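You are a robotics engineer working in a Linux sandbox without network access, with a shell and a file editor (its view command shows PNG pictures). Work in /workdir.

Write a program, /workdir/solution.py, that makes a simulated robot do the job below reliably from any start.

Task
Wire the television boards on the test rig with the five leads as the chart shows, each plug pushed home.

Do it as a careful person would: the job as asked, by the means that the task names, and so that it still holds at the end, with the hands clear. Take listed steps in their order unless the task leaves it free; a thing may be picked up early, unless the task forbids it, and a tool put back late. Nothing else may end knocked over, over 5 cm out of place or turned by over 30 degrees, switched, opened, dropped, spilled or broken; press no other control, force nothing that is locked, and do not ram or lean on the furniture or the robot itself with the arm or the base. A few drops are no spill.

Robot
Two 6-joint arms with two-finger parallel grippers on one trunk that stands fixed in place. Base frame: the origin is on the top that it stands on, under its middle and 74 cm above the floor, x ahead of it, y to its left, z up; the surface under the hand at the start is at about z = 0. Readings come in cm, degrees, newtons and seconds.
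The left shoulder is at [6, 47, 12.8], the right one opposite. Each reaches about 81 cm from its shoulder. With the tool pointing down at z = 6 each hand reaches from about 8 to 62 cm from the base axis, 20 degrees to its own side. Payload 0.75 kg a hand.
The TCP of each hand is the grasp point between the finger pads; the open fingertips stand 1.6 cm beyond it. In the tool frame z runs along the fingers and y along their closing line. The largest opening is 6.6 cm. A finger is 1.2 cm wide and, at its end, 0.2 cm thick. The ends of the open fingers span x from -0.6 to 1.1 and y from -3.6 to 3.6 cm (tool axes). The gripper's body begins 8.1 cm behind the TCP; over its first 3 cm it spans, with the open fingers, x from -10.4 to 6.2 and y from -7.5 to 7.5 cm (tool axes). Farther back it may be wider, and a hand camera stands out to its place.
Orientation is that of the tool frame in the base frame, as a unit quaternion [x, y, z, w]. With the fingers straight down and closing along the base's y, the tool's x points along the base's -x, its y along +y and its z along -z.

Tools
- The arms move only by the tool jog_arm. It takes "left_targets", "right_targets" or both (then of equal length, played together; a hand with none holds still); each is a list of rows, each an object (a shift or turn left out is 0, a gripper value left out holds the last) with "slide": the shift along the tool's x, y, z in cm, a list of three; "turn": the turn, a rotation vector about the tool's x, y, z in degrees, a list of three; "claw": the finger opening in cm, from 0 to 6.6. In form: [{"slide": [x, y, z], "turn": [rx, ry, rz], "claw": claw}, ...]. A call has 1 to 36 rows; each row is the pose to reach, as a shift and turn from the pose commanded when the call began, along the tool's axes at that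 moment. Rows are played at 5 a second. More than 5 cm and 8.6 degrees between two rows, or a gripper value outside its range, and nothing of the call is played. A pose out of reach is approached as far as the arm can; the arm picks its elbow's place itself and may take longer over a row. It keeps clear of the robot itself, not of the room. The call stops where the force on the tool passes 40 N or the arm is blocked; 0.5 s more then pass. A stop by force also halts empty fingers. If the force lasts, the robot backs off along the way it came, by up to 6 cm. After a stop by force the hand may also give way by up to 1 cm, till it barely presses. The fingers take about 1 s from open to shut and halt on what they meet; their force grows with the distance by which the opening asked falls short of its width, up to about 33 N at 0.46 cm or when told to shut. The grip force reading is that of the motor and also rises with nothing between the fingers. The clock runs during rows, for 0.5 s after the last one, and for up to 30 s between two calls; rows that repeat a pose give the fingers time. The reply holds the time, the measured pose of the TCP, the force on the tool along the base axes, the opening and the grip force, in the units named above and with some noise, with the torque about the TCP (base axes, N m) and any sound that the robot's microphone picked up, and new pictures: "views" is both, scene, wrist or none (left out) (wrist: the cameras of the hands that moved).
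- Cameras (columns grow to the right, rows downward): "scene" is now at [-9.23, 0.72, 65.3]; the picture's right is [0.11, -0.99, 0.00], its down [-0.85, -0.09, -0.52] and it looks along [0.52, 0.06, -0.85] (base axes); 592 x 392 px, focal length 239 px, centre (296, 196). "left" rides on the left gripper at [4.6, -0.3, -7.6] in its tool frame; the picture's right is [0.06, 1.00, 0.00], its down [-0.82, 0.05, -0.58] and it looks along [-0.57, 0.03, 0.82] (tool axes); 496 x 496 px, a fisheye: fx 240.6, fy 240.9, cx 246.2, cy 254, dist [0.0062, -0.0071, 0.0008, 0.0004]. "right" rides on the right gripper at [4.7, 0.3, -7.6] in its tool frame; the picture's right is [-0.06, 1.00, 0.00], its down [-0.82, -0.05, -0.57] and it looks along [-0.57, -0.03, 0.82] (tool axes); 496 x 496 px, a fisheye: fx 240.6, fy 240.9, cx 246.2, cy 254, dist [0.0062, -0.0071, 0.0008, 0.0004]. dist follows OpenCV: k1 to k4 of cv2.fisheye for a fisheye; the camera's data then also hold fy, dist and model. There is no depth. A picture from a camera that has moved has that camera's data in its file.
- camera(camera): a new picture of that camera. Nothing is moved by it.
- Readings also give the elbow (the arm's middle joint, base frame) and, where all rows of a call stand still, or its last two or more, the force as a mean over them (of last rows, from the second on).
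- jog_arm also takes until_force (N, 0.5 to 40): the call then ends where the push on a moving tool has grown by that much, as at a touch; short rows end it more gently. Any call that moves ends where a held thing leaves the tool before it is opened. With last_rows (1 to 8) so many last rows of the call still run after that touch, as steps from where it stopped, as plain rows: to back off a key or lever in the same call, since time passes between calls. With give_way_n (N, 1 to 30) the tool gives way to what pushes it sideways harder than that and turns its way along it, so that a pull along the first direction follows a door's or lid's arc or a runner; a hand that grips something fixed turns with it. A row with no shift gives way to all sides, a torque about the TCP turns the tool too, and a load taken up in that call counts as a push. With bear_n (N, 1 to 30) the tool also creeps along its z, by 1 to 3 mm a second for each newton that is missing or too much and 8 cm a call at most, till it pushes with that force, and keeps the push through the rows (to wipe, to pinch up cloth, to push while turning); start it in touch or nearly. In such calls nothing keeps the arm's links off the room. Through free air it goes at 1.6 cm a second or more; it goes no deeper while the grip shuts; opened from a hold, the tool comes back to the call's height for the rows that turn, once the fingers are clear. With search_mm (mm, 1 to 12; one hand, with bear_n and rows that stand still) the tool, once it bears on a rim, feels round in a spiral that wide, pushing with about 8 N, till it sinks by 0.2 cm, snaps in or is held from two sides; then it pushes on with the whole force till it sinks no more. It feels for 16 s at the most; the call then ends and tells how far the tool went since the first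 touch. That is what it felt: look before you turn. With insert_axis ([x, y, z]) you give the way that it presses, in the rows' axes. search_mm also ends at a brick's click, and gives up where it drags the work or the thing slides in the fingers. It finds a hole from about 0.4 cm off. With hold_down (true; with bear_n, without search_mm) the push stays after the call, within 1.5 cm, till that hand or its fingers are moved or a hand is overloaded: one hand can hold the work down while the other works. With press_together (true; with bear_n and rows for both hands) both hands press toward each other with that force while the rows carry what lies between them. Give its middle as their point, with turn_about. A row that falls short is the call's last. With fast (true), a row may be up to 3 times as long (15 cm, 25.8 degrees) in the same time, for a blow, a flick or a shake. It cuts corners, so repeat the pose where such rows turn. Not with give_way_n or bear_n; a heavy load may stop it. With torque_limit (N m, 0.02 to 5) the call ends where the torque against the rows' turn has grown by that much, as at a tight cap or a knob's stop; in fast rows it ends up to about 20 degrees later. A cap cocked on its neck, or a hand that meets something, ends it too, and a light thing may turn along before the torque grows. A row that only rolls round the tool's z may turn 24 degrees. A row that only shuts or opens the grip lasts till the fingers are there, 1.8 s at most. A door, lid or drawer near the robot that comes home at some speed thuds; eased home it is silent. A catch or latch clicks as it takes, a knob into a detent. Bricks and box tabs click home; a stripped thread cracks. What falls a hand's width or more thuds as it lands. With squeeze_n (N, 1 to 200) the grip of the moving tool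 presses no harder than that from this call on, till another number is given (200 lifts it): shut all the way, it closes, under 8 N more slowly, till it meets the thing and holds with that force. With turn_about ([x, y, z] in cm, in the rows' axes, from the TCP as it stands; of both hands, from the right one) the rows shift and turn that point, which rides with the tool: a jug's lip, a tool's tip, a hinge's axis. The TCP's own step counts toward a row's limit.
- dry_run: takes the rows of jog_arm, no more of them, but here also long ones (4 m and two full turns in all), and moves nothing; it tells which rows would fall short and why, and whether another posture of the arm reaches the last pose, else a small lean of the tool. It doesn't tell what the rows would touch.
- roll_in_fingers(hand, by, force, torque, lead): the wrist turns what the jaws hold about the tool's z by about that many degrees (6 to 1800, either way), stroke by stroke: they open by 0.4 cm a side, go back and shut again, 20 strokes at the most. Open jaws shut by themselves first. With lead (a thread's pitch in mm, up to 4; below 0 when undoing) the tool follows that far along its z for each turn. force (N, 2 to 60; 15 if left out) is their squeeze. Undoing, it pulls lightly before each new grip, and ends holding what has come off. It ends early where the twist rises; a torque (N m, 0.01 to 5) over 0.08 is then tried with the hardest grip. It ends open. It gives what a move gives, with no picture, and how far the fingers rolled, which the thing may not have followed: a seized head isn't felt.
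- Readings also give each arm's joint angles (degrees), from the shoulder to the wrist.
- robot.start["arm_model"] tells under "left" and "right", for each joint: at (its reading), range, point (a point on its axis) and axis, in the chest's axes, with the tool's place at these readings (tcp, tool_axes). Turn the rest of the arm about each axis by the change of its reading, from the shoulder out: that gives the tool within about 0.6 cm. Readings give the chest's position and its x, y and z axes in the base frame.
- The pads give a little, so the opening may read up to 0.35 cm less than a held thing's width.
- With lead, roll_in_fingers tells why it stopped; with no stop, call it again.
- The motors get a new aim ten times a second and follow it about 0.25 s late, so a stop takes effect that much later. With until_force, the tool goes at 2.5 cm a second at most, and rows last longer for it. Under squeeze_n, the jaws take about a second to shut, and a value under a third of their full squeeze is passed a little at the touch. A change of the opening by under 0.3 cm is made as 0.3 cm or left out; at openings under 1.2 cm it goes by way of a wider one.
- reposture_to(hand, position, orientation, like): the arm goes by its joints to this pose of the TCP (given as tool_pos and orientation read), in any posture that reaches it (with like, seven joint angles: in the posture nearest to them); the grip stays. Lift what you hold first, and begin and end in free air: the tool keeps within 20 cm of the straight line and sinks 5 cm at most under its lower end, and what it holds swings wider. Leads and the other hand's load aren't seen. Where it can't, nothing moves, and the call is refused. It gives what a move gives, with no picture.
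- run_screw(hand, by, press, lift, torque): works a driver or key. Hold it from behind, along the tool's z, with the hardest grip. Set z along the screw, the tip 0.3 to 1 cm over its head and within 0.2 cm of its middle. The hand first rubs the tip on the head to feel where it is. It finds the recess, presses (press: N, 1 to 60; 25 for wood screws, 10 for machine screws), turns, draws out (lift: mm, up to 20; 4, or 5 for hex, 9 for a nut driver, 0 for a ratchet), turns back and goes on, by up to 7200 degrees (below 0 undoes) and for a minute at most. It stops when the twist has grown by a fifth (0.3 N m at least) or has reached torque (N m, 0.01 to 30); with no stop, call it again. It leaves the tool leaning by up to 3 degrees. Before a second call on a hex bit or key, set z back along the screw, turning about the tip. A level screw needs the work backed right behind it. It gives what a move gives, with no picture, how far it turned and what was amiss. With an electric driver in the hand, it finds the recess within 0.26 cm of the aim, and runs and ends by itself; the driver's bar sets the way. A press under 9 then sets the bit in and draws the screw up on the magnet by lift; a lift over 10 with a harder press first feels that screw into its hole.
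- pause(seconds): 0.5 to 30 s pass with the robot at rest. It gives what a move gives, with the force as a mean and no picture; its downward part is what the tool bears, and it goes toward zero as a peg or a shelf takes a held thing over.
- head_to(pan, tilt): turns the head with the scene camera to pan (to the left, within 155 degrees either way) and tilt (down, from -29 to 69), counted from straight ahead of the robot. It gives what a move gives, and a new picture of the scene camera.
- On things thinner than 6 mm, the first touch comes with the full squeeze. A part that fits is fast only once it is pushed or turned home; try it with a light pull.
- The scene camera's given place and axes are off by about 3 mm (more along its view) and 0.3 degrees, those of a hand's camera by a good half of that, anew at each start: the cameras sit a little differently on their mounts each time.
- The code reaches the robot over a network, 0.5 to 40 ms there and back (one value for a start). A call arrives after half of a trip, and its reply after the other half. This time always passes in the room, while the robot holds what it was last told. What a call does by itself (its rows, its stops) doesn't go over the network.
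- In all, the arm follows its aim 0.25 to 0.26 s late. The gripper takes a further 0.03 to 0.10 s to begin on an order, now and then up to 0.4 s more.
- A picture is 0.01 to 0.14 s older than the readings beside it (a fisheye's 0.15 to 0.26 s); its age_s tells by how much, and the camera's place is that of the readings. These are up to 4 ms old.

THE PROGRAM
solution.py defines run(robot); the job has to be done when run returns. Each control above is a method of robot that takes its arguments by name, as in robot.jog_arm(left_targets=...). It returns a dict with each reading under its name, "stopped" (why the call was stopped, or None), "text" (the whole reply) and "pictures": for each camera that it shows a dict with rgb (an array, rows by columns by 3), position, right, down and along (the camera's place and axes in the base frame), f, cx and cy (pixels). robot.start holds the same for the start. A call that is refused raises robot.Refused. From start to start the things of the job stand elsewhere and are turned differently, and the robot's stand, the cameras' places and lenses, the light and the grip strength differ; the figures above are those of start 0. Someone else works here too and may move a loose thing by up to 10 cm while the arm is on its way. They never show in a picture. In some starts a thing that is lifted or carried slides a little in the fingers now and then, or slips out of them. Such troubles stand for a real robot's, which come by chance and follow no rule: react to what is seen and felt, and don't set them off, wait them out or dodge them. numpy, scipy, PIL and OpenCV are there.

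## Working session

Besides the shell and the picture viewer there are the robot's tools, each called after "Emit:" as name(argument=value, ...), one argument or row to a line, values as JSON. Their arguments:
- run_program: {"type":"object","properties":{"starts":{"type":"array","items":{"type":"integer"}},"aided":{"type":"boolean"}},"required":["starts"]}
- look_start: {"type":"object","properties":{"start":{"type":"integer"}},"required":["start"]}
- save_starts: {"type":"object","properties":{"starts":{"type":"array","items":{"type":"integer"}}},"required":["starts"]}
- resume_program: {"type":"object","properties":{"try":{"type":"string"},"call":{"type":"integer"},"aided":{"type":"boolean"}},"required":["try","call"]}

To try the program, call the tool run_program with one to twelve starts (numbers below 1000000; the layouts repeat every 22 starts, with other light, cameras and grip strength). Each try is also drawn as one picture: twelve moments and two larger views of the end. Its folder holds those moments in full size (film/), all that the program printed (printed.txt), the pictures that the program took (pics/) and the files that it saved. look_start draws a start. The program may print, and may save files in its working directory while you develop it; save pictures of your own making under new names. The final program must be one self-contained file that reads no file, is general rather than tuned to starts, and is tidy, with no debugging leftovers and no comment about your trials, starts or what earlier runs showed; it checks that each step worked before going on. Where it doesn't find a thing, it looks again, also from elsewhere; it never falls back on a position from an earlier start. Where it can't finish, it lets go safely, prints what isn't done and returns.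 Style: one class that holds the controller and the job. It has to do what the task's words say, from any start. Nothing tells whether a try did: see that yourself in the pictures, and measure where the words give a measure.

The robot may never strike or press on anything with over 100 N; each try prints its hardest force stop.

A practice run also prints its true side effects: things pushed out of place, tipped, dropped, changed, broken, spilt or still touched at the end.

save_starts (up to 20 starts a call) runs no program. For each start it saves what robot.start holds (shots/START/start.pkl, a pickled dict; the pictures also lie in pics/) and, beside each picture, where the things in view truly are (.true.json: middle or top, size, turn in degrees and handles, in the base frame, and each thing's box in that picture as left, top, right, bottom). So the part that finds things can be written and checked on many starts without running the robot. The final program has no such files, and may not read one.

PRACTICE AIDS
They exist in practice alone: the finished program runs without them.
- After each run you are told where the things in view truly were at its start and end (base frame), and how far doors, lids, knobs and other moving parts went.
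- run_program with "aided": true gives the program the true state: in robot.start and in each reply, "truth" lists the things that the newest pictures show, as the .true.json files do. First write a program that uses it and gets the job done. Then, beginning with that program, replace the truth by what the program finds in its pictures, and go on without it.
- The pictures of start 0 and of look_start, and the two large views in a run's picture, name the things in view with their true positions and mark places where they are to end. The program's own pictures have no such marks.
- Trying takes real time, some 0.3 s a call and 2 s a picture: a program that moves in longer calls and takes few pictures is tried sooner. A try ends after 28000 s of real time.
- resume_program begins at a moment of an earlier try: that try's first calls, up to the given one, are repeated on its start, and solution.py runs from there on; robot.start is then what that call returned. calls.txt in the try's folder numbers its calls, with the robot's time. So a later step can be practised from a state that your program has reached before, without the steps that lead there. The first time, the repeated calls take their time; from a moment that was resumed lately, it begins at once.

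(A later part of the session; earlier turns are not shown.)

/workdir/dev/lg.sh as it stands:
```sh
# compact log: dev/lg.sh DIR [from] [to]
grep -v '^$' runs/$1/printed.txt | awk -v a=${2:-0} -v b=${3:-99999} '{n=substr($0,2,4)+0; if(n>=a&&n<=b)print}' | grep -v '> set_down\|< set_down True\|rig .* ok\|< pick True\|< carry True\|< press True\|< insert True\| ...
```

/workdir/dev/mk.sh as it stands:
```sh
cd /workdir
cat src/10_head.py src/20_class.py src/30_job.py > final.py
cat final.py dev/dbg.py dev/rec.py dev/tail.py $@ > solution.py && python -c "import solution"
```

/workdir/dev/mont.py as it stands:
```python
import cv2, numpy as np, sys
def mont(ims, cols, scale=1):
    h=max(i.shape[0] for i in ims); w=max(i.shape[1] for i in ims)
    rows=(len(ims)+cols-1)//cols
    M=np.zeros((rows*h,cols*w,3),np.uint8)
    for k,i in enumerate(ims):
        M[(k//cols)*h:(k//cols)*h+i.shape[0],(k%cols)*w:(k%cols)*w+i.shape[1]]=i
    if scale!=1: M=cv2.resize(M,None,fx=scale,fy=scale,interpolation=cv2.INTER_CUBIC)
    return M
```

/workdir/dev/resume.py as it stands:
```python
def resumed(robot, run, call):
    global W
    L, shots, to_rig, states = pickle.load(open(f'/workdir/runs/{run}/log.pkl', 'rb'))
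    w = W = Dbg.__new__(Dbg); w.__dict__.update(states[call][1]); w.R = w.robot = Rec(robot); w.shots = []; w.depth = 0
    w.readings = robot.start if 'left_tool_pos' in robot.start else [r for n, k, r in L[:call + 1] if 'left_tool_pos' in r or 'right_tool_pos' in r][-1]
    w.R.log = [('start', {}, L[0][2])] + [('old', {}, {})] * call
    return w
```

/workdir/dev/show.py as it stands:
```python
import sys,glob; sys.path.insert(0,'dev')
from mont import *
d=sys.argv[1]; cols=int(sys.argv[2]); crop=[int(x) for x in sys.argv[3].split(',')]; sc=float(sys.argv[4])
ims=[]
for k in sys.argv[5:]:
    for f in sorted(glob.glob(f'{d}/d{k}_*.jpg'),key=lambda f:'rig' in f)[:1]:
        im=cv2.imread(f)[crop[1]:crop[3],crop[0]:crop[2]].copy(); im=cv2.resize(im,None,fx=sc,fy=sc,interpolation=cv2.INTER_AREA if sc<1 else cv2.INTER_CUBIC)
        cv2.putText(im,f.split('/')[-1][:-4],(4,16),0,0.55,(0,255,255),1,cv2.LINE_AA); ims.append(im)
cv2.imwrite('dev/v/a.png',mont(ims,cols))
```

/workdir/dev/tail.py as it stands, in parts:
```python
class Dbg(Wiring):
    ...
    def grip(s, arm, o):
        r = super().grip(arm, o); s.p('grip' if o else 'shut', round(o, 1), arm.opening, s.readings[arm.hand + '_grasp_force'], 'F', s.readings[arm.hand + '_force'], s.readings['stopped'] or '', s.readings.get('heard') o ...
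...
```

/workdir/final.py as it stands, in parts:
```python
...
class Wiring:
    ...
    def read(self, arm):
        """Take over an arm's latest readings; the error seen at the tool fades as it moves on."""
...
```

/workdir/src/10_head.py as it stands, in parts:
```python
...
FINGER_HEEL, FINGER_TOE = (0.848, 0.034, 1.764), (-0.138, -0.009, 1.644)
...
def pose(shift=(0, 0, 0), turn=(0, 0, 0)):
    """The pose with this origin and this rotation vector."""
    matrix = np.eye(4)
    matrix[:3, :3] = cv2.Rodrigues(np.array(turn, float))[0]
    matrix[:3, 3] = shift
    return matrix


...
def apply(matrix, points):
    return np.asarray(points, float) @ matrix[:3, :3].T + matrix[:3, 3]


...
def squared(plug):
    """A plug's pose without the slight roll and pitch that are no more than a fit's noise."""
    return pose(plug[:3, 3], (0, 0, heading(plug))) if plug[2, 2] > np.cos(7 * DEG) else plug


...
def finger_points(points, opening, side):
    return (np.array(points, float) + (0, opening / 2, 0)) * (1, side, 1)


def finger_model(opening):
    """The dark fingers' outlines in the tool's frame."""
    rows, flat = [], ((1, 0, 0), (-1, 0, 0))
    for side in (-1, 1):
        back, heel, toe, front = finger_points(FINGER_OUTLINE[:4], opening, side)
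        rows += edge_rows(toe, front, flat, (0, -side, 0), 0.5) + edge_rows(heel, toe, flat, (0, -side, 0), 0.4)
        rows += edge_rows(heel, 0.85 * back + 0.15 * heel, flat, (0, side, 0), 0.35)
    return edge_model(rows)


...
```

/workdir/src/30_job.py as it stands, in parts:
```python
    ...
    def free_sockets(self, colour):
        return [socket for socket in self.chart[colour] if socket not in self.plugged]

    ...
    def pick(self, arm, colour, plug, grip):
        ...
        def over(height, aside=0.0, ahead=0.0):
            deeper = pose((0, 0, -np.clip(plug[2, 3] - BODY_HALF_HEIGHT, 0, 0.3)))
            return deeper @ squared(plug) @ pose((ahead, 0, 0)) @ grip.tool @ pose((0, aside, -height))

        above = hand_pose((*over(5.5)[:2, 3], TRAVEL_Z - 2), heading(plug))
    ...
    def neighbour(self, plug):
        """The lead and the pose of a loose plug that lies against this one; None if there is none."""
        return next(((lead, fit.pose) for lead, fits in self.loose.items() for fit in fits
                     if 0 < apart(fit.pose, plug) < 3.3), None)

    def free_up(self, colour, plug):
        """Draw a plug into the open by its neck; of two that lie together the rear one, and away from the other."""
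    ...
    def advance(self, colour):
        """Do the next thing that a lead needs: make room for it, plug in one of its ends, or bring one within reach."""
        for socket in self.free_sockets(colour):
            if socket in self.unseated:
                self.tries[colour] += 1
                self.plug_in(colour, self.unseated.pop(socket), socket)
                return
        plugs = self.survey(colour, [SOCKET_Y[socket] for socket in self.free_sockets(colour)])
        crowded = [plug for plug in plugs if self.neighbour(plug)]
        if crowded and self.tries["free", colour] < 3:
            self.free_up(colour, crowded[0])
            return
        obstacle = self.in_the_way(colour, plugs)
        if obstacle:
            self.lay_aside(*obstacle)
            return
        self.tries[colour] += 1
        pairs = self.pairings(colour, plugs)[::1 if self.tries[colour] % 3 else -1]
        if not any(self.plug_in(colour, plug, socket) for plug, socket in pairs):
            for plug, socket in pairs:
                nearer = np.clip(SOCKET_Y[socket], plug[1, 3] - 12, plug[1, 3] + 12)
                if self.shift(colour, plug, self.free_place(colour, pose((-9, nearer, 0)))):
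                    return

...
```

```bash
cd /workdir && sh dev/lg.sh 032_start147 | grep -v 'seated . home\|snap$\|> advance\|< plug_in True\|< shift True\|^.\{0,7\}shut' | cut -c1-175 | head -150
```

```text
[ 0] > prepare
[ 7] < prepare True
[ 10] < survey ['[-8.09 -8.23 0.5 ] yaw 0.9', '[ -8. -14.74 0.5 ] yaw 0.5']
[ 10] > lay_aside green [-7.8, -14.2, -2.6, -20.4]
[ 13] < survey ['[-7.89 15.31 0.5 ] yaw 2.7', '[-6.51 -2.71 0.5 ] yaw 3.6']
[ 13] > shift green [-6.51 -2.71 0.5 ] yaw 3.6 [-7. 2.39 0.5 ] yaw 15.0
[ 14] plan right tilt 15 slack 17.5 14.0 crowd 0.0
[ 24] > lay_down right green [-7. 2.39 0.5 ] yaw 15.0
[ 33] < survey ['[-8.11 -8.26 0.5 ] yaw 1.0', '[ -8.01 -14.77 0.5 ] yaw 0.6']
[ 33] > plug_in blue [-8.11 -8.26 0.5 ] yaw 1.0 6
[ 34] plan right tilt 15 slack 22.8 18.2 crowd 0.0
[ 47] DROP ON RIG [ 1.25 -9.93 5.6 ] yaw -1.0
[ 50] > lay_down right blue [-6. -9.9 0.5] yaw -0.0
The blue plug has slipped out of the fingers.
[ 82] HIGH blue 2.16 43 0.96 [-0.28 -9.96 4.9 ] yaw -15.0 roll 3.8 pitch 24.3
[ 82] HIGH blue 2.05 29 0.59 [ -3.49 -17.46 3.22] yaw -30.5 roll 1.4 pitch 0.4
[ 82] HIGH blue 2.49 44 0.98 [-0.16 -9.63 4.86] yaw -18.5 roll 6.5 pitch 18.2
[ 82] HIGH blue 2.43 54 0.98 [ 0.05 -9.99 4.47] yaw -12.6 roll 9.3 pitch 26.1
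[ 82] HIGH blue 2.05 31 0.63 [ -2.97 -18.43 2.93] yaw -28.9 roll 5.0 pitch -5.6
[ 82] HIGH blue 2.26 53 0.96 [-0.49 -9.91 4.88] yaw -14.4 roll 7.2 pitch 26.1
[ 82] HIGH blue 2.08 38 0.62 [ -4.8 -17.01 4.54] yaw -31.5 roll -1.0 pitch -12.3
[ 82] < survey ['[-0.16 -9.63 4.86] yaw -18.5 roll 6.5 pitch 18.2', '[ -2.49 -18.51 0.5 ] yaw -30.0']
[ 82] > plug_in blue [-0.16 -9.63 4.86] yaw -18.5 roll 6.5 pitch 18.2 6
[ 83] plan right tilt 15 slack 21.4 18.2 crowd 0.25
[ 85] HIGH blue 2.05 46 0.94 [-0.12 -9.84 4.42] yaw -16.5 roll 4.7 pitch 23.8
[ 85] again TILTED [-0.12 -9.84 4.42] yaw -16.5 roll 4.7 pitch 23.8
[ 88] HIGH blue 2.25 34 0.89 [ 0.26 -9.98 4.47] yaw -17.4 roll 1.8 pitch -9.2
[ 88] again TILTED [ 0.26 -9.98 4.47] yaw -17.4 roll 1.8 pitch -9.2
[ 90] move F [-5.0, -5.11, 13.17] miss [-0.04 -0.06 0.59] 
[ 91] < set_down False
[ 91] < pick FAILED
[ 91] > free_up blue [-0.16 -9.63 4.86] yaw -18.5 roll 6.5 pitch 18.2
[ 91] > shift blue [-0.16 -9.63 4.86] yaw -18.5 roll 6.5 pitch 18.2 [-6. -8.63 0.5 ] yaw -18.5
[ 94] plan right tilt 15 slack 21.7 20.8 crowd 0.0
[ 96] HIGH blue 2.06 45 0.92 [ 0.03 -9.89 4.27] yaw -17.0 roll 4.0 pitch 24.9
[ 96] again TILTED [ 0.03 -9.89 4.27] yaw -17.0 roll 4.0 pitch 24.9
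[ 99] HIGH blue 2.31 35 0.95 [ 0.75 -10.11 4.29] yaw -18.1 roll 4.0 pitch -2.6
[ 99] HIGH blue 1.88 24 0.86 [-2.8 -9.19 5.4 ] yaw 163.6 roll -5.0 pitch 2.8
[ 99] again TILTED [-0.02 -9.84 4.24] yaw -16.2 roll 5.5 pitch 25.1
[103] > lay_down right blue [-6. -8.63 0.5 ] yaw -18.5
[112] < survey ['[-5.63 -8.62 0.5 ] yaw -11.9', '[ -5.83 -16.04 0.5 ] yaw -14.7']
[112] > plug_in blue [ -5.83 -16.04 0.5 ] yaw -14.7 7
[113] plan right tilt 15 slack 27.1 23.1 crowd 0.0
[147] < survey ['[-2.94 -7.29 0.5 ] yaw 10.1']
[147] > plug_in blue [-2.94 -7.29 0.5 ] yaw 10.1 6
[148] plan right tilt 15 slack 20.3 18.2 crowd 0.0
[187] < survey ['[ -8.62 -21.08 0.5 ] yaw -23.5', '[-13.32 -31.63 0.5 ] yaw -28.7']
[187] > plug_in yellow [ -8.62 -21.08 0.5 ] yaw -23.5 5
[188] plan right tilt 15 slack 31.9 13.9 crowd 0.0
[202] DROP ON RIG [ 0.7 -4.38 5.6 ] yaw -9.8
[205] > lay_down right yellow [-6. -2.34 0.5 ] yaw -0.0
The yellow plug has slipped out of the fingers.
[238] HIGH yellow 2.2 35 0.8 [-12.16 -23.11 4. ] yaw -78.1 roll 5.8 pitch -25.7
[238] HIGH yellow 2.37 49 0.98 [-0.35 -4.86 5.2 ] yaw -4.6 roll 3.9 pitch 21.0
[238] HIGH yellow 1.86 36 0.82 [-12.34 -21.29 3.69] yaw -74.0 roll -11.0 pitch 1.7
[238] HIGH yellow 2.26 54 0.89 [-0.23 -4.81 5.17] yaw -4.1 roll 5.3 pitch 3.0
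[238] HIGH yellow 2.28 53 0.85 [-11.89 -23.08 3.14] yaw -73.8 roll -11.1 pitch -15.6
[238] HIGH yellow 2.19 34 0.77 [-13.11 -21.97 4.08] yaw -70.6 roll -1.4 pitch -15.6
[238] HIGH yellow 1.75 32 0.53 [-9.22 -4.72 5. ] yaw -8.9 roll 26.5 pitch -8.5
[238] HIGH yellow 2.15 43 0.98 [-0.57 -4.35 5.2 ] yaw -9.9 roll -2.7 pitch 25.4
[238] HIGH yellow 2.22 45 0.88 [-12.95 -24.26 3.3 ] yaw -75.3 roll 7.5 pitch 23.5
[238] < survey ['[-0.35 -4.86 5.2 ] yaw -4.6 roll 3.9 pitch 21.0', '[-12.46 -23.03 0.5 ] yaw -74.3']
[238] > plug_in yellow [-0.35 -4.86 5.2 ] yaw -4.6 roll 3.9 pitch 21.0 5
[239] plan right tilt 15 slack 19.4 14.0 crowd 0.0
[241] HIGH yellow 2.09 36 0.86 [-0.78 -4.63 5.1 ] yaw -6.2 roll 0.7 pitch 1.2
[244] HIGH yellow 2.2 41 0.93 [ 0.13 -4.68 4.38] yaw -8.5 roll -0.4 pitch 24.0
[244] again TILTED [ 0.13 -4.68 4.38] yaw -8.5 roll -0.4 pitch 24.0
[246] move F [-9.93, -8.66, 9.25] miss [-0.6 0.12 0.32] 
[247] < set_down False
[247] < pick FAILED
[247] > free_up yellow [-0.35 -4.86 5.2 ] yaw -4.6 roll 3.9 pitch 21.0
[247] > shift yellow [-0.35 -4.86 5.2 ] yaw -4.6 roll 3.9 pitch 21.0 [-6. -2.57 0.5 ] yaw -4.6
[250] plan right tilt 15 slack 20.1 17.1 crowd 0.0
[252] HIGH yellow 2.16 32 0.94 [-0.36 -4.69 5.13] yaw -6.0 roll -0.2 pitch -20.9
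[252] again TILTED [-0.36 -4.69 5.13] yaw -6.0 roll -0.2 pitch -20.9
[255] HIGH yellow 2.29 29 0.94 [ 0.02 -4.65 4.56] yaw -8.1 roll -0.2 pitch 22.5
[255] again TILTED [ 0.02 -4.65 4.56] yaw -8.1 roll -0.2 pitch 22.5
[260] > lay_down right yellow [-6. -2.57 0.5 ] yaw -4.6
[269] < survey ['[-5.92 -2.48 0.5 ] yaw 0.4', '[-12.37 -22.7 0.5 ] yaw -53.0']
[269] > plug_in yellow [-12.37 -22.7 0.5 ] yaw -53.0 8
[270] plan right tilt 15 slack 32.5 27.5 crowd 0.0
[283] DROP ON RIG [ 0.39 -20.27 5.6 ] yaw -9.4
[286] > lay_down right yellow [ -6. -20.29 0.5 ] yaw -0.0
The yellow plug has slipped out of the fingers.
[299] < survey ['[-5.75 -3.16 0.5 ] yaw 36.4', '[ -0.04 -20.04 0.5 ] yaw 2.7']
[299] > plug_in yellow [-5.75 -3.16 0.5 ] yaw 36.4 5
[300] plan right tilt 15 slack 19.6 14.0 crowd 0.0
[335] < survey ['[ -2.11 -18.89 0.5 ] yaw -17.6']
[335] > plug_in yellow [ -2.11 -18.89 0.5 ] yaw -17.6 8
[336] plan right tilt 25 slack 28.4 30.2 crowd 0.03
[377] < survey ['[-7.86 15.26 0.5 ] yaw 1.1', '[-6.91 2.42 0.5 ] yaw 20.0']
[377] > plug_in green [-6.91 2.42 0.5 ] yaw 20.0 9
[378] plan right tilt 15 slack 14.2 30.9 crowd 0.0
[389] DROP ON RIG [ 1.09 -22.85 5.6 ] yaw -16.0
[392] > lay_down right green [ -6. -25.8 0.5] yaw -0.0
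The green plug has slipped out of the fingers.
[427] HIGH green 2.38 47 0.98 [ 0.11 -22.88 5.03] yaw -7.8 roll 5.9 pitch 21.8
[427] HIGH green 2.17 41 0.79 [-10.03 3.02 3.13] yaw 48.2 roll -12.6 pitch 7.9
[427] HIGH green 2.07 43 0.74 [-9.72 2.88 3.1 ] yaw 48.0 roll 17.5 pitch 2.1
[427] HIGH green 2.33 41 0.91 [ 0.31 -22.95 4.78] yaw -4.3 roll 13.9 pitch 24.8
[427] HIGH green 2.03 36 0.64 [-11.06 1.65 4.44] yaw 47.1 roll 0.8 pitch -14.7
[427] HIGH green 2.31 58 0.94 [ 0.12 -23.13 5.01] yaw -2.7 roll 11.0 pitch 20.7
[427] HIGH green 2.0 26 0.58 [-11.09 4.14 5.04] yaw 49.9 roll -14.2 pitch -18.3
[427] HIGH green 2.33 37 0.88 [ -0.04 -23.11 5.14] yaw -5.4 roll 2.6 pitch 0.4
[427] < survey ['[-9.8 2.84 0.5 ] yaw 49.0', '[ 0.11 -22.88 5.03] yaw -7.8 roll 5.9 pitch 21.8']
[427] > plug_in green [ 0.11 -22.88 5.03] yaw -7.8 roll 5.9 pitch 21.8 9
[428] plan right tilt 15 slack 34.2 30.9 crowd 0.2
[430] HIGH green 2.06 32 0.8 [ 0. -23.01 5.02] yaw -8.0 roll 7.5 pitch -0.5
[430] again TILTED [ 0. -23.01 5.02] yaw -8.0 roll 7.5 pitch -0.5
[434] HIGH green 2.25 38 0.9 [ 0.4 -23.09 4.67] yaw -6.2 roll 7.0 pitch -6.9
[434] again TILTED [ 0.4 -23.09 4.67] yaw -6.2 roll 7.0 pitch -6.9
[443] held SLID 12 0.75 d [-0.26 -0.01 0.3 ] [ 0.07 7.65 -0.39] toe [ 0.69 0.01 -0.55] tilt 23 w 1.29
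[456] move [33. 0. 2.9] F [-37.87, -5.21, -0.51] tip [0.8 0.06 0.1 ] stopped in row 3 (right hand): the force on the tool passed its limit at 41 N (the readings are from after
[457] < press FAILED
The green plug did not snap into socket 10.
[459] held BAD 8 0.73 d [0. 0. 0.] [0. 0. 0.] toe [ 0.81 0. -0.64] tilt 23 w 1.29
The green plug does not sit well in the fingers.
[459] < insert FAILED
[459] > lay_down right green [ -8. -26.29 0.5 ] yaw -0.0
[461] move F [0.22, -1.29, 13.51] miss [0.47 0.09 0.45] 
[472] < survey ['[-9.81 1.65 0.5 ] yaw 45.9', '[ -7.1 -25.43 0.5 ] yaw 12.2']
[472] > plug_in green [ -7.1 -25.43 0.5 ] yaw 12.2 9
[473] plan right tilt 15 slack 36.7 30.9 crowd 0.0
[475] again TILTED [ -6.86 -25.22 0.84] yaw 9.9 roll -24.6 pitch 19.8
[479] again TILTED [ -6.82 -25.31 0.93] yaw 9.1 roll -26.2 pitch 19.9
[483] move F [-11.63, -1.03, 17.26] miss [-0.33 0.42 0.24] 
[484] < set_down False
[486] again TILTED [ -6.77 -25.32 0.93] yaw 8.5 roll -26.5 pitch 19.6
[491] move F [-1.94, 0.22, 12.85] miss [0.21 0.39 0.37] 
[492] < set_down False
[494] again TILTED [ -6.8 -25.32 0.9 ] yaw 8.5 roll -26.0 pitch 19.9
[498] move F [0.07, 1.06, 12.37] miss [0.22 0.4 0.34] 
[499] < set_down False
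[501] again TILTED [ -6.85 -25.34 0.94] yaw 8.9 roll -26.5 pitch 19.5
[502] move F [-5.48, 0.24, 17.66] miss [0.02 0.54 0.52] 
[503] move F [-10.76, 0.96, 27.07] miss [0.02 0.55 0.5 ] 
[504] move F [-10.14, 2.83, 32.87] miss [-0. 0.55 0.48] 
[504] GO FAILED [-0. 0.55 0.48] None
[504] < pick FAILED
[504] > free_up green [ -7.1 -25.43 0.5 ] yaw 12.2
[504] > shift green [ -7.1 -25.43 0.5 ] yaw 12.2 [-10. -26.06 0.5 ] yaw 12.2
[508] plan right tilt 15 slack 38.3 40.6 crowd 0.0
[512] again TILTED [ -6.85 -25.21 0.84] yaw 10.9 roll -23.8 pitch 18.2
[515] again TILTED [ -5.98 -25.15 0.95] yaw 8.1 roll -25.6 pitch -4.2
[522] < pick FAILED
[530] < survey ['[-9.81 1.63 0.5 ] yaw 45.1', '[ -6.98 -25.61 0.5 ] yaw 11.6']
[530] > plug_in green [-9.81 1.63 0.5 ] yaw 45.1 4
[531] plan right tilt 15 slack 17.4 9.5 crowd 0.0
[565] < survey ['[ -7.23 -26.57 0.5 ] yaw -16.8']
[565] > plug_in green [ -7.23 -26.57 0.5 ] yaw -16.8 9
```

```bash
cd /workdir && sh dev/lg.sh 032_start147 565 1040 | grep -v 'seated . home\|snap$\|> advance\|< plug_in True\|< shift True\|< survey\|\] plan' | cut -c1-175 | head -90; python dev/show.py runs/032_start147 4 120,140,880,900 0.45 443 459 475 479 512 515 568 572
```

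```text
[565] > plug_in green [ -7.23 -26.57 0.5 ] yaw -16.8 9
[568] again TILTED [ -7.13 -26.64 0.84] yaw -31.3 roll -27.4 pitch 18.6
[572] again TILTED [ -7.18 -26.66 1.05] yaw -33.4 roll -31.7 pitch 18.6
[575] move F [-5.04, 6.94, 15.93] miss [-0.23 0.62 0.27] 
[576] < set_down False
[578] again TILTED [ -7.14 -26.69 1.06] yaw -34.3 roll -34.3 pitch 18.9
[580] move F [8.37, -1.11, 10.61] miss [ 1.02 -0.36 0.44] 
[582] move F [7.04, -1.54, 10.26] miss [ 0.88 -0.27 0.42] 
[583] < set_down False
[583] < pick FAILED
[583] > free_up green [ -7.23 -26.57 0.5 ] yaw -16.8
[583] > shift green [ -7.23 -26.57 0.5 ] yaw -16.8 [-10. -25.7 0.5] yaw -16.8
[588] again TILTED [ -7.04 -26.63 0.76] yaw -31.2 roll -28.4 pitch 19.3
[591] again TILTED [ -7.04 -26.78 0.98] yaw -33.8 roll -31.6 pitch 20.5
[592] move F [-5.41, 2.95, 13.54] miss [-0.24 0.78 0.33] 
[593] move F [-5.55, 7.82, 17.87] miss [-0.26 0.79 0.31] 
[594] move F [-6.17, 11.9, 21.7] miss [-0.27 0.79 0.29] 
[594] GO FAILED [-0.27 0.79 0.29] None
[594] < pick FAILED
[600] > plug_in green [ -7.22 -26.5 0.5 ] yaw -16.0 9
[604] again TILTED [ -7.14 -26.59 0.84] yaw -30.9 roll -26.8 pitch 19.5
[607] again TILTED [ -7.16 -26.64 1.06] yaw -33.7 roll -33.4 pitch 18.7
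[611] move F [-4.24, 8.57, 11.27] miss [-0.26 0.6 0.32] 
[612] < set_down False
[612] < pick FAILED
[612] > free_up green [ -7.22 -26.5 0.5 ] yaw -16.0
[612] > shift green [ -7.22 -26.5 0.5 ] yaw -16.0 [-10. -25.67 0.5 ] yaw -16.0
[617] again TILTED [ -7.07 -26.62 0.8 ] yaw -30.3 roll -27.0 pitch 18.5
[620] again TILTED [ -7.06 -26.75 1. ] yaw -33.6 roll -31.1 pitch 20.1
[621] move F [-5.78, 1.8, 13.66] miss [-0.19 0.41 0.27] 
[622] move F [-6.21, 4.98, 17.91] miss [-0.2 0.41 0.26] 
[623] move F [-6.45, 7.87, 19.19] miss [-0.2 0.41 0.25] 
[624] move F [-12.97, 12.86, 35.35] miss [-0.53 1.16 0.77] stopped in row 7 (right hand): the force on the tool passed its limit at 40 N (the readings are from after the stop)
[625] < set_down False
[625] < pick FAILED
[631] > plug_in green [ -7.21 -26.5 0.5 ] yaw -15.7 9
[636] again TILTED [ -7.2 -26.56 0.94] yaw -29.9 roll -27.1 pitch 17.6
[639] again TILTED [ -7.2 -26.62 1.06] yaw -33.2 roll -31.6 pitch 19.0
[643] move F [-4.41, 7.42, 9.62] miss [-0.24 0.66 0.32] 
[644] < set_down False
[646] again TILTED [ -7.18 -26.6 1.05] yaw -33.3 roll -32.1 pitch 18.9
[648] move F [8.26, -1.18, 10.64] miss [ 1.07 -0.39 0.46] 
[650] < set_down False
[653] again TILTED [ -7.17 -26.6 1.06] yaw -34.0 roll -33.5 pitch 19.1
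[654] move F [1.8, 1.75, 16.45] miss [0.65 0.16 0.64] 
[655] move F [5.0, 4.47, 23.42] miss [0.65 0.19 0.61] 
[656] move F [6.32, 4.64, 28.32] miss [0.65 0.19 0.59] 
[656] GO FAILED [0.65 0.19 0.59] None
[656] < pick FAILED
[656] > free_up green [ -7.21 -26.5 0.5 ] yaw -15.7
[656] > shift green [ -7.21 -26.5 0.5 ] yaw -15.7 [-10. -25.69 0.5 ] yaw -15.7
[663] again TILTED [ -7.04 -26.61 0.77] yaw -31.0 roll -28.4 pitch 19.7
[666] again TILTED [ -7. -26.77 1.01] yaw -33.8 roll -32.3 pitch 20.6
[667] move F [-7.34, 4.59, 19.21] miss [-0.42 0.9 0.32] 
[668] move F [-5.95, 9.07, 21.67] miss [-0.43 0.91 0.3 ] 
[669] move F [-7.48, 9.62, 25.4] miss [-0.44 0.9 0.29] 
[669] GO FAILED [-0.44 0.9 0.29] None
[669] < pick FAILED
[676] > plug_in black [-3.61 20.25 0.5 ] yaw 0.7 3
[687] shut 0.0 1.57 33.0 F [-1.7, 2.7, 5.4] at [-3.73 20.37 1.86]
[709] > plug_in black [-6.95 20.96 0.5 ] yaw 45.8 2
[721] shut 0.0 1.6 32.9 F [0.7, -1.2, 0.5] at [-7.12 20.72 2.03]
[748] > plug_in red [-11.58 29.48 0.5 ] yaw -33.6 1
[758] move F [-3.99, 3.81, 12.52] miss [ 0.06 -0.1 0.2 ] 
[760] shut 0.0 1.29 32.9 F [0.5, -2.3, -0.3] at [-11.61 29.35 2.23]
[782] > plug_in red [-7.14 33.47 0.5 ] yaw 45.2 0
[794] shut 0.0 1.29 32.9 F [-2.0, 1.4, 6.2] at [-7.32 33.38 1.96]
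[837] > plug_in green [ -7.22 -26.5 0.5 ] yaw -16.7 9
[840] again TILTED [ -7.18 -26.58 0.9 ] yaw -30.1 roll -26.6 pitch 17.9
[843] again TILTED [ -7.2 -26.62 1.07] yaw -33.1 roll -31.8 pitch 18.6
[845] move F [-3.91, 7.52, 12.85] miss [-0.13 0.62 0.26] 
[846] < set_down False
[848] again TILTED [ -7.2 -26.59 1.07] yaw -34.2 roll -32.9 pitch 19.2
[850] move F [7.48, -1.74, 10.28] miss [ 1.03 -0.36 0.4 ] 
[852] < set_down False
[852] < pick FAILED
[852] > free_up green [ -7.22 -26.5 0.5 ] yaw -16.7
[852] > shift green [ -7.22 -26.5 0.5 ] yaw -16.7 [-10. -25.64 0.5 ] yaw -16.7
[857] again TILTED [ -7.04 -26.6 0.76] yaw -31.1 roll -29.1 pitch 19.4
[860] again TILTED [ -7.04 -26.76 0.99] yaw -33.6 roll -32.2 pitch 20.6
[861] move F [-5.32, 3.29, 13.64] miss [-0.12 0.76 0.36] 
[862] move F [-4.34, 8.98, 17.97] miss [-0.14 0.76 0.34] 
[863] move F [-5.88, 11.21, 22.38] miss [-0.15 0.75 0.31] 
[863] GO FAILED [-0.15 0.75 0.31] None
[863] < pick FAILED
[870] > plug_in green [ -7.23 -26.48 0.5 ] yaw -15.6 9
[873] again TILTED [ -7.17 -26.56 0.91] yaw -29.5 roll -26.5 pitch 18.9
[876] again TILTED [ -7.2 -26.58 1.08] yaw -32.7 roll -32.5 pitch 18.8
[879] move F [-4.83, 8.34, 11.33] miss [-0.24 0.66 0.26] 
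[880] < set_down False
```

View /workdir/dev/v/a.png

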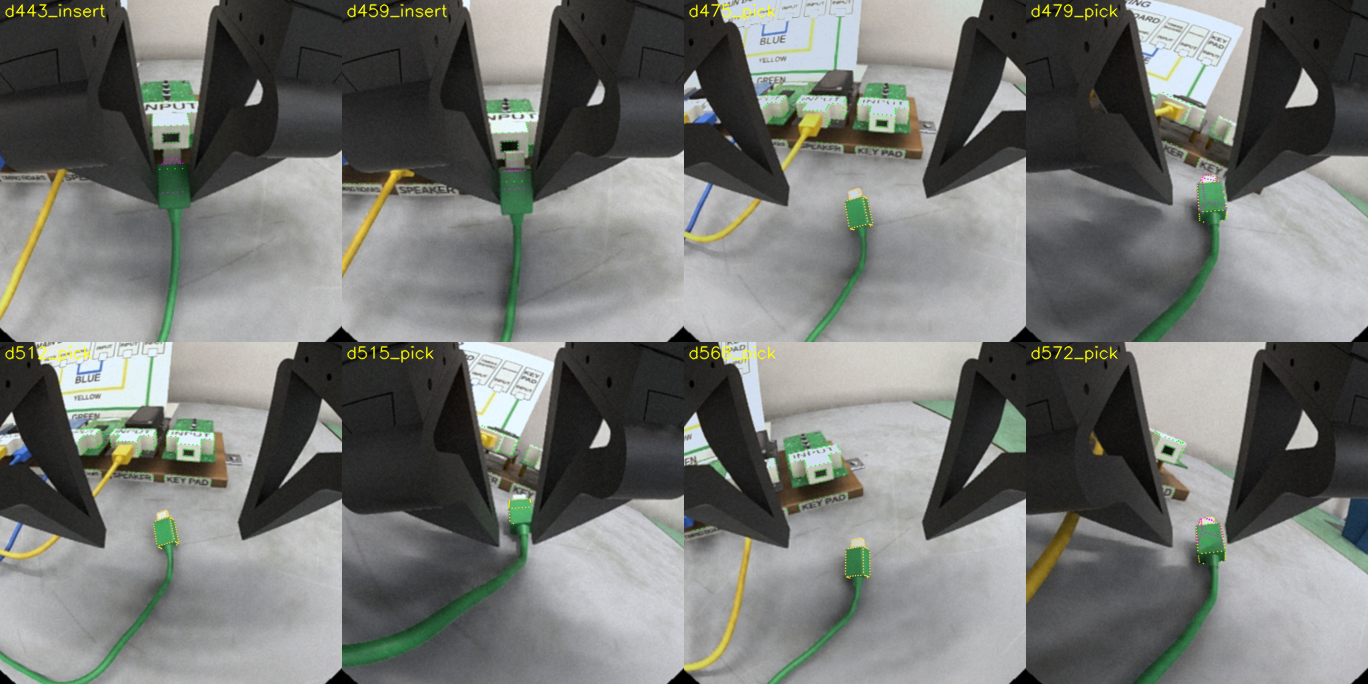

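```bash
cd /workdir && python - <<'EOF'
p='src/30_job.py'; s=open(p).read()
def rep(a,b):
    global s
    assert s.count(a)==1,(s.count(a),a); s=s.replace(a,b)
rep('''            return deeper @ squared(plug) @ pose((ahead, 0, 0)) @ grip.tool @ pose((0, aside, -height))
''','''            tool = deeper @ squared(plug) @ pose((ahead, 0, 0)) @ grip.tool
            return off_the_table(tool, opening) @ pose((0, aside, -height))
''')
rep('''        crowded = [plug for plug in plugs if self.neighbour(plug)]
        if crowded and self.tries["free", colour] < 3:
            self.free_up(colour, crowded[0])
''','''        awkward = [plug for plug in plugs if plug[2, 3] > 3 or self.neighbour(plug)]
        if awkward and self.tries["free", colour] < 3:
            self.free_up(colour, awkward[0])
''')
open(p,'w').write(s)
p='src/10_head.py'; s=open(p).read()
rep('''def finger_model(opening):''','''def off_the_table(tool, opening):
    """A pose of the tool, raised by as much as its fingertips would reach into the table."""
    tips = np.concatenate([finger_points((FINGER_HEEL, FINGER_TOE), opening + 0.4, side) for side in (-1, 1)])
    return pose((0, 0, max(-0.12 - apply(tool, tips)[:, 2].min(), 0))) @ tool


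def finger_model(opening):''')
open(p,'w').write(s)
EOF
cat > dev/x10.py <<'EOF'
RUN, CALL = '032_start147', 594
def run(robot):
    w = resumed(robot, RUN, CALL); w.tries = Counter(); w.loose = {}
    try:
        for colour in ('green',):
            while w.free_sockets(colour) and w.tries[colour] < 4:
                w.advance(colour)
        w.p('PLUGGED', w.plugged)
    finally: print('\n' * 2000)
EOF
grep -n '> advance' runs/032_start147/printed.txt | sed -n 12,22p; sh dev/mk.sh dev/resume.py dev/x10.py
```

```text
505:[394] > advance green
588:[463] > advance green
646:[522] > advance green
693:[560] > advance green
737:[594] > advance green
776:[625] > advance green
827:[669] > advance black
873:[704] > advance black
923:[743] > advance red
969:[777] > advance red
1027:[832] > advance green
```

Emit:
resume_program(
  try="032_start147",
  call=594,
  aided=true,
)

```text
start 147: the program ran to its end; ended at 896 s after 40 calls; force stops 1, the hardest at 41 N; side effects: none; picture: runs/033_start147/film.png
truly, at the start (base frame, cm): red lead middle [20.4, 31.1, 0.3]; red plug middle [29.0, 29.3, 0.5], turned -123.0 degrees; red plug middle [25.4, 23.9, 0.5], turned -123.0 degrees; black lead middle [25.2, 18.3, 0.3]; black plug middle [33.5, 21.4, 0.5], turned -91.0 degrees; black plug middle [33.5, 14.9, 0.5], turned -91.0 degrees; blue lead middle [20.7, -16.9, 0.3]; blue plug middle [28.9, -13.5, 0.5], turned -89.0 degrees; blue plug middle [29.0, -20.0, 0.5], turned -89.0 degrees; yellow lead middle [17.7, -28.1, 0.3]; yellow plug middle [28.3, -26.5, 0.5], turned -114.0 degrees; yellow plug middle [23.7, -37.0, 0.5], turned -114.0 degrees; green lead middle [20.0, 0.2, 0.2]; green plug middle [29.1, 9.9, 0.5], turned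 -86.0 degrees; green plug middle [30.5, -8.0, 0.5], turned -86.0 degrees; wiring chart middle [59.4, -1.8, 11.5], turned -91.0 degrees
truly, at the end (base frame, cm): red lead middle [20.4, 31.1, 0.3]; red plug middle [29.0, 29.3, 0.5], turned -123.0 degrees; red plug middle [25.4, 23.9, 0.5], turned -123.0 degrees; black lead middle [25.2, 18.3, 0.3]; black plug middle [33.5, 21.4, 0.5], turned -91.0 degrees; black plug middle [33.5, 14.9, 0.5], turned -91.0 degrees; blue lead middle [27.8, -16.3, 2.9]; blue plug middle [35.9, -13.1, 4.0], turned -90.0 degrees; blue plug middle [35.9, -19.4, 4.0], turned -90.0 degrees; yellow lead middle [27.5, -16.7, 3.2]; yellow plug middle [35.9, -8.0, 4.0], turned -89.0 degrees; yellow plug middle [35.9, -25.6, 4.0], turned -90.0 degrees; green lead middle [28.2, -16.9, 3.0]; green plug middle [35.9, -2.8, 4.0], turned -89.0 degrees; green plug middle [35.9, -31.4, 3.9], turned -90.0 degrees; wiring chart middle [59.4, -1.8, 11.5], turned -91.0 degrees
04]  snap
[631]     move  F [-0.76, 1.39, 0.4] tip [ 0.69 -0.03  0.02]  
[631]    < press True
[631]   < insert True
[632]   grip 2.5 2.49 0.0 F [1.9, 1.2, 0.4]   at [ -0.95 -26.24   5.49]
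[634]   rig right ok 123 1.0 [-0.01 -0.04 -0.04] [-0.04  0.   -0.12] at [ -2.08 -26.37   9.14]
[634]   > inspect [9] right
[634]    seated 9 home 34 1.0 [-0.05 -0.03 -0.  ] yaw -0.1 roll 0.1 pitch 0.5
[634]  < plug_in True
[634] PLUGGED {7: 'blue', 6: 'blue', 5: 'yellow', 8: 'yellow', 4: 'green', 9: 'green'}
```

```bash
cd /workdir && rm -f dev/picks.pkl && df -h . | tail -1 && sh dev/mk.sh
```

```text
/dev/vda        252G   12G   71G  14% /
```

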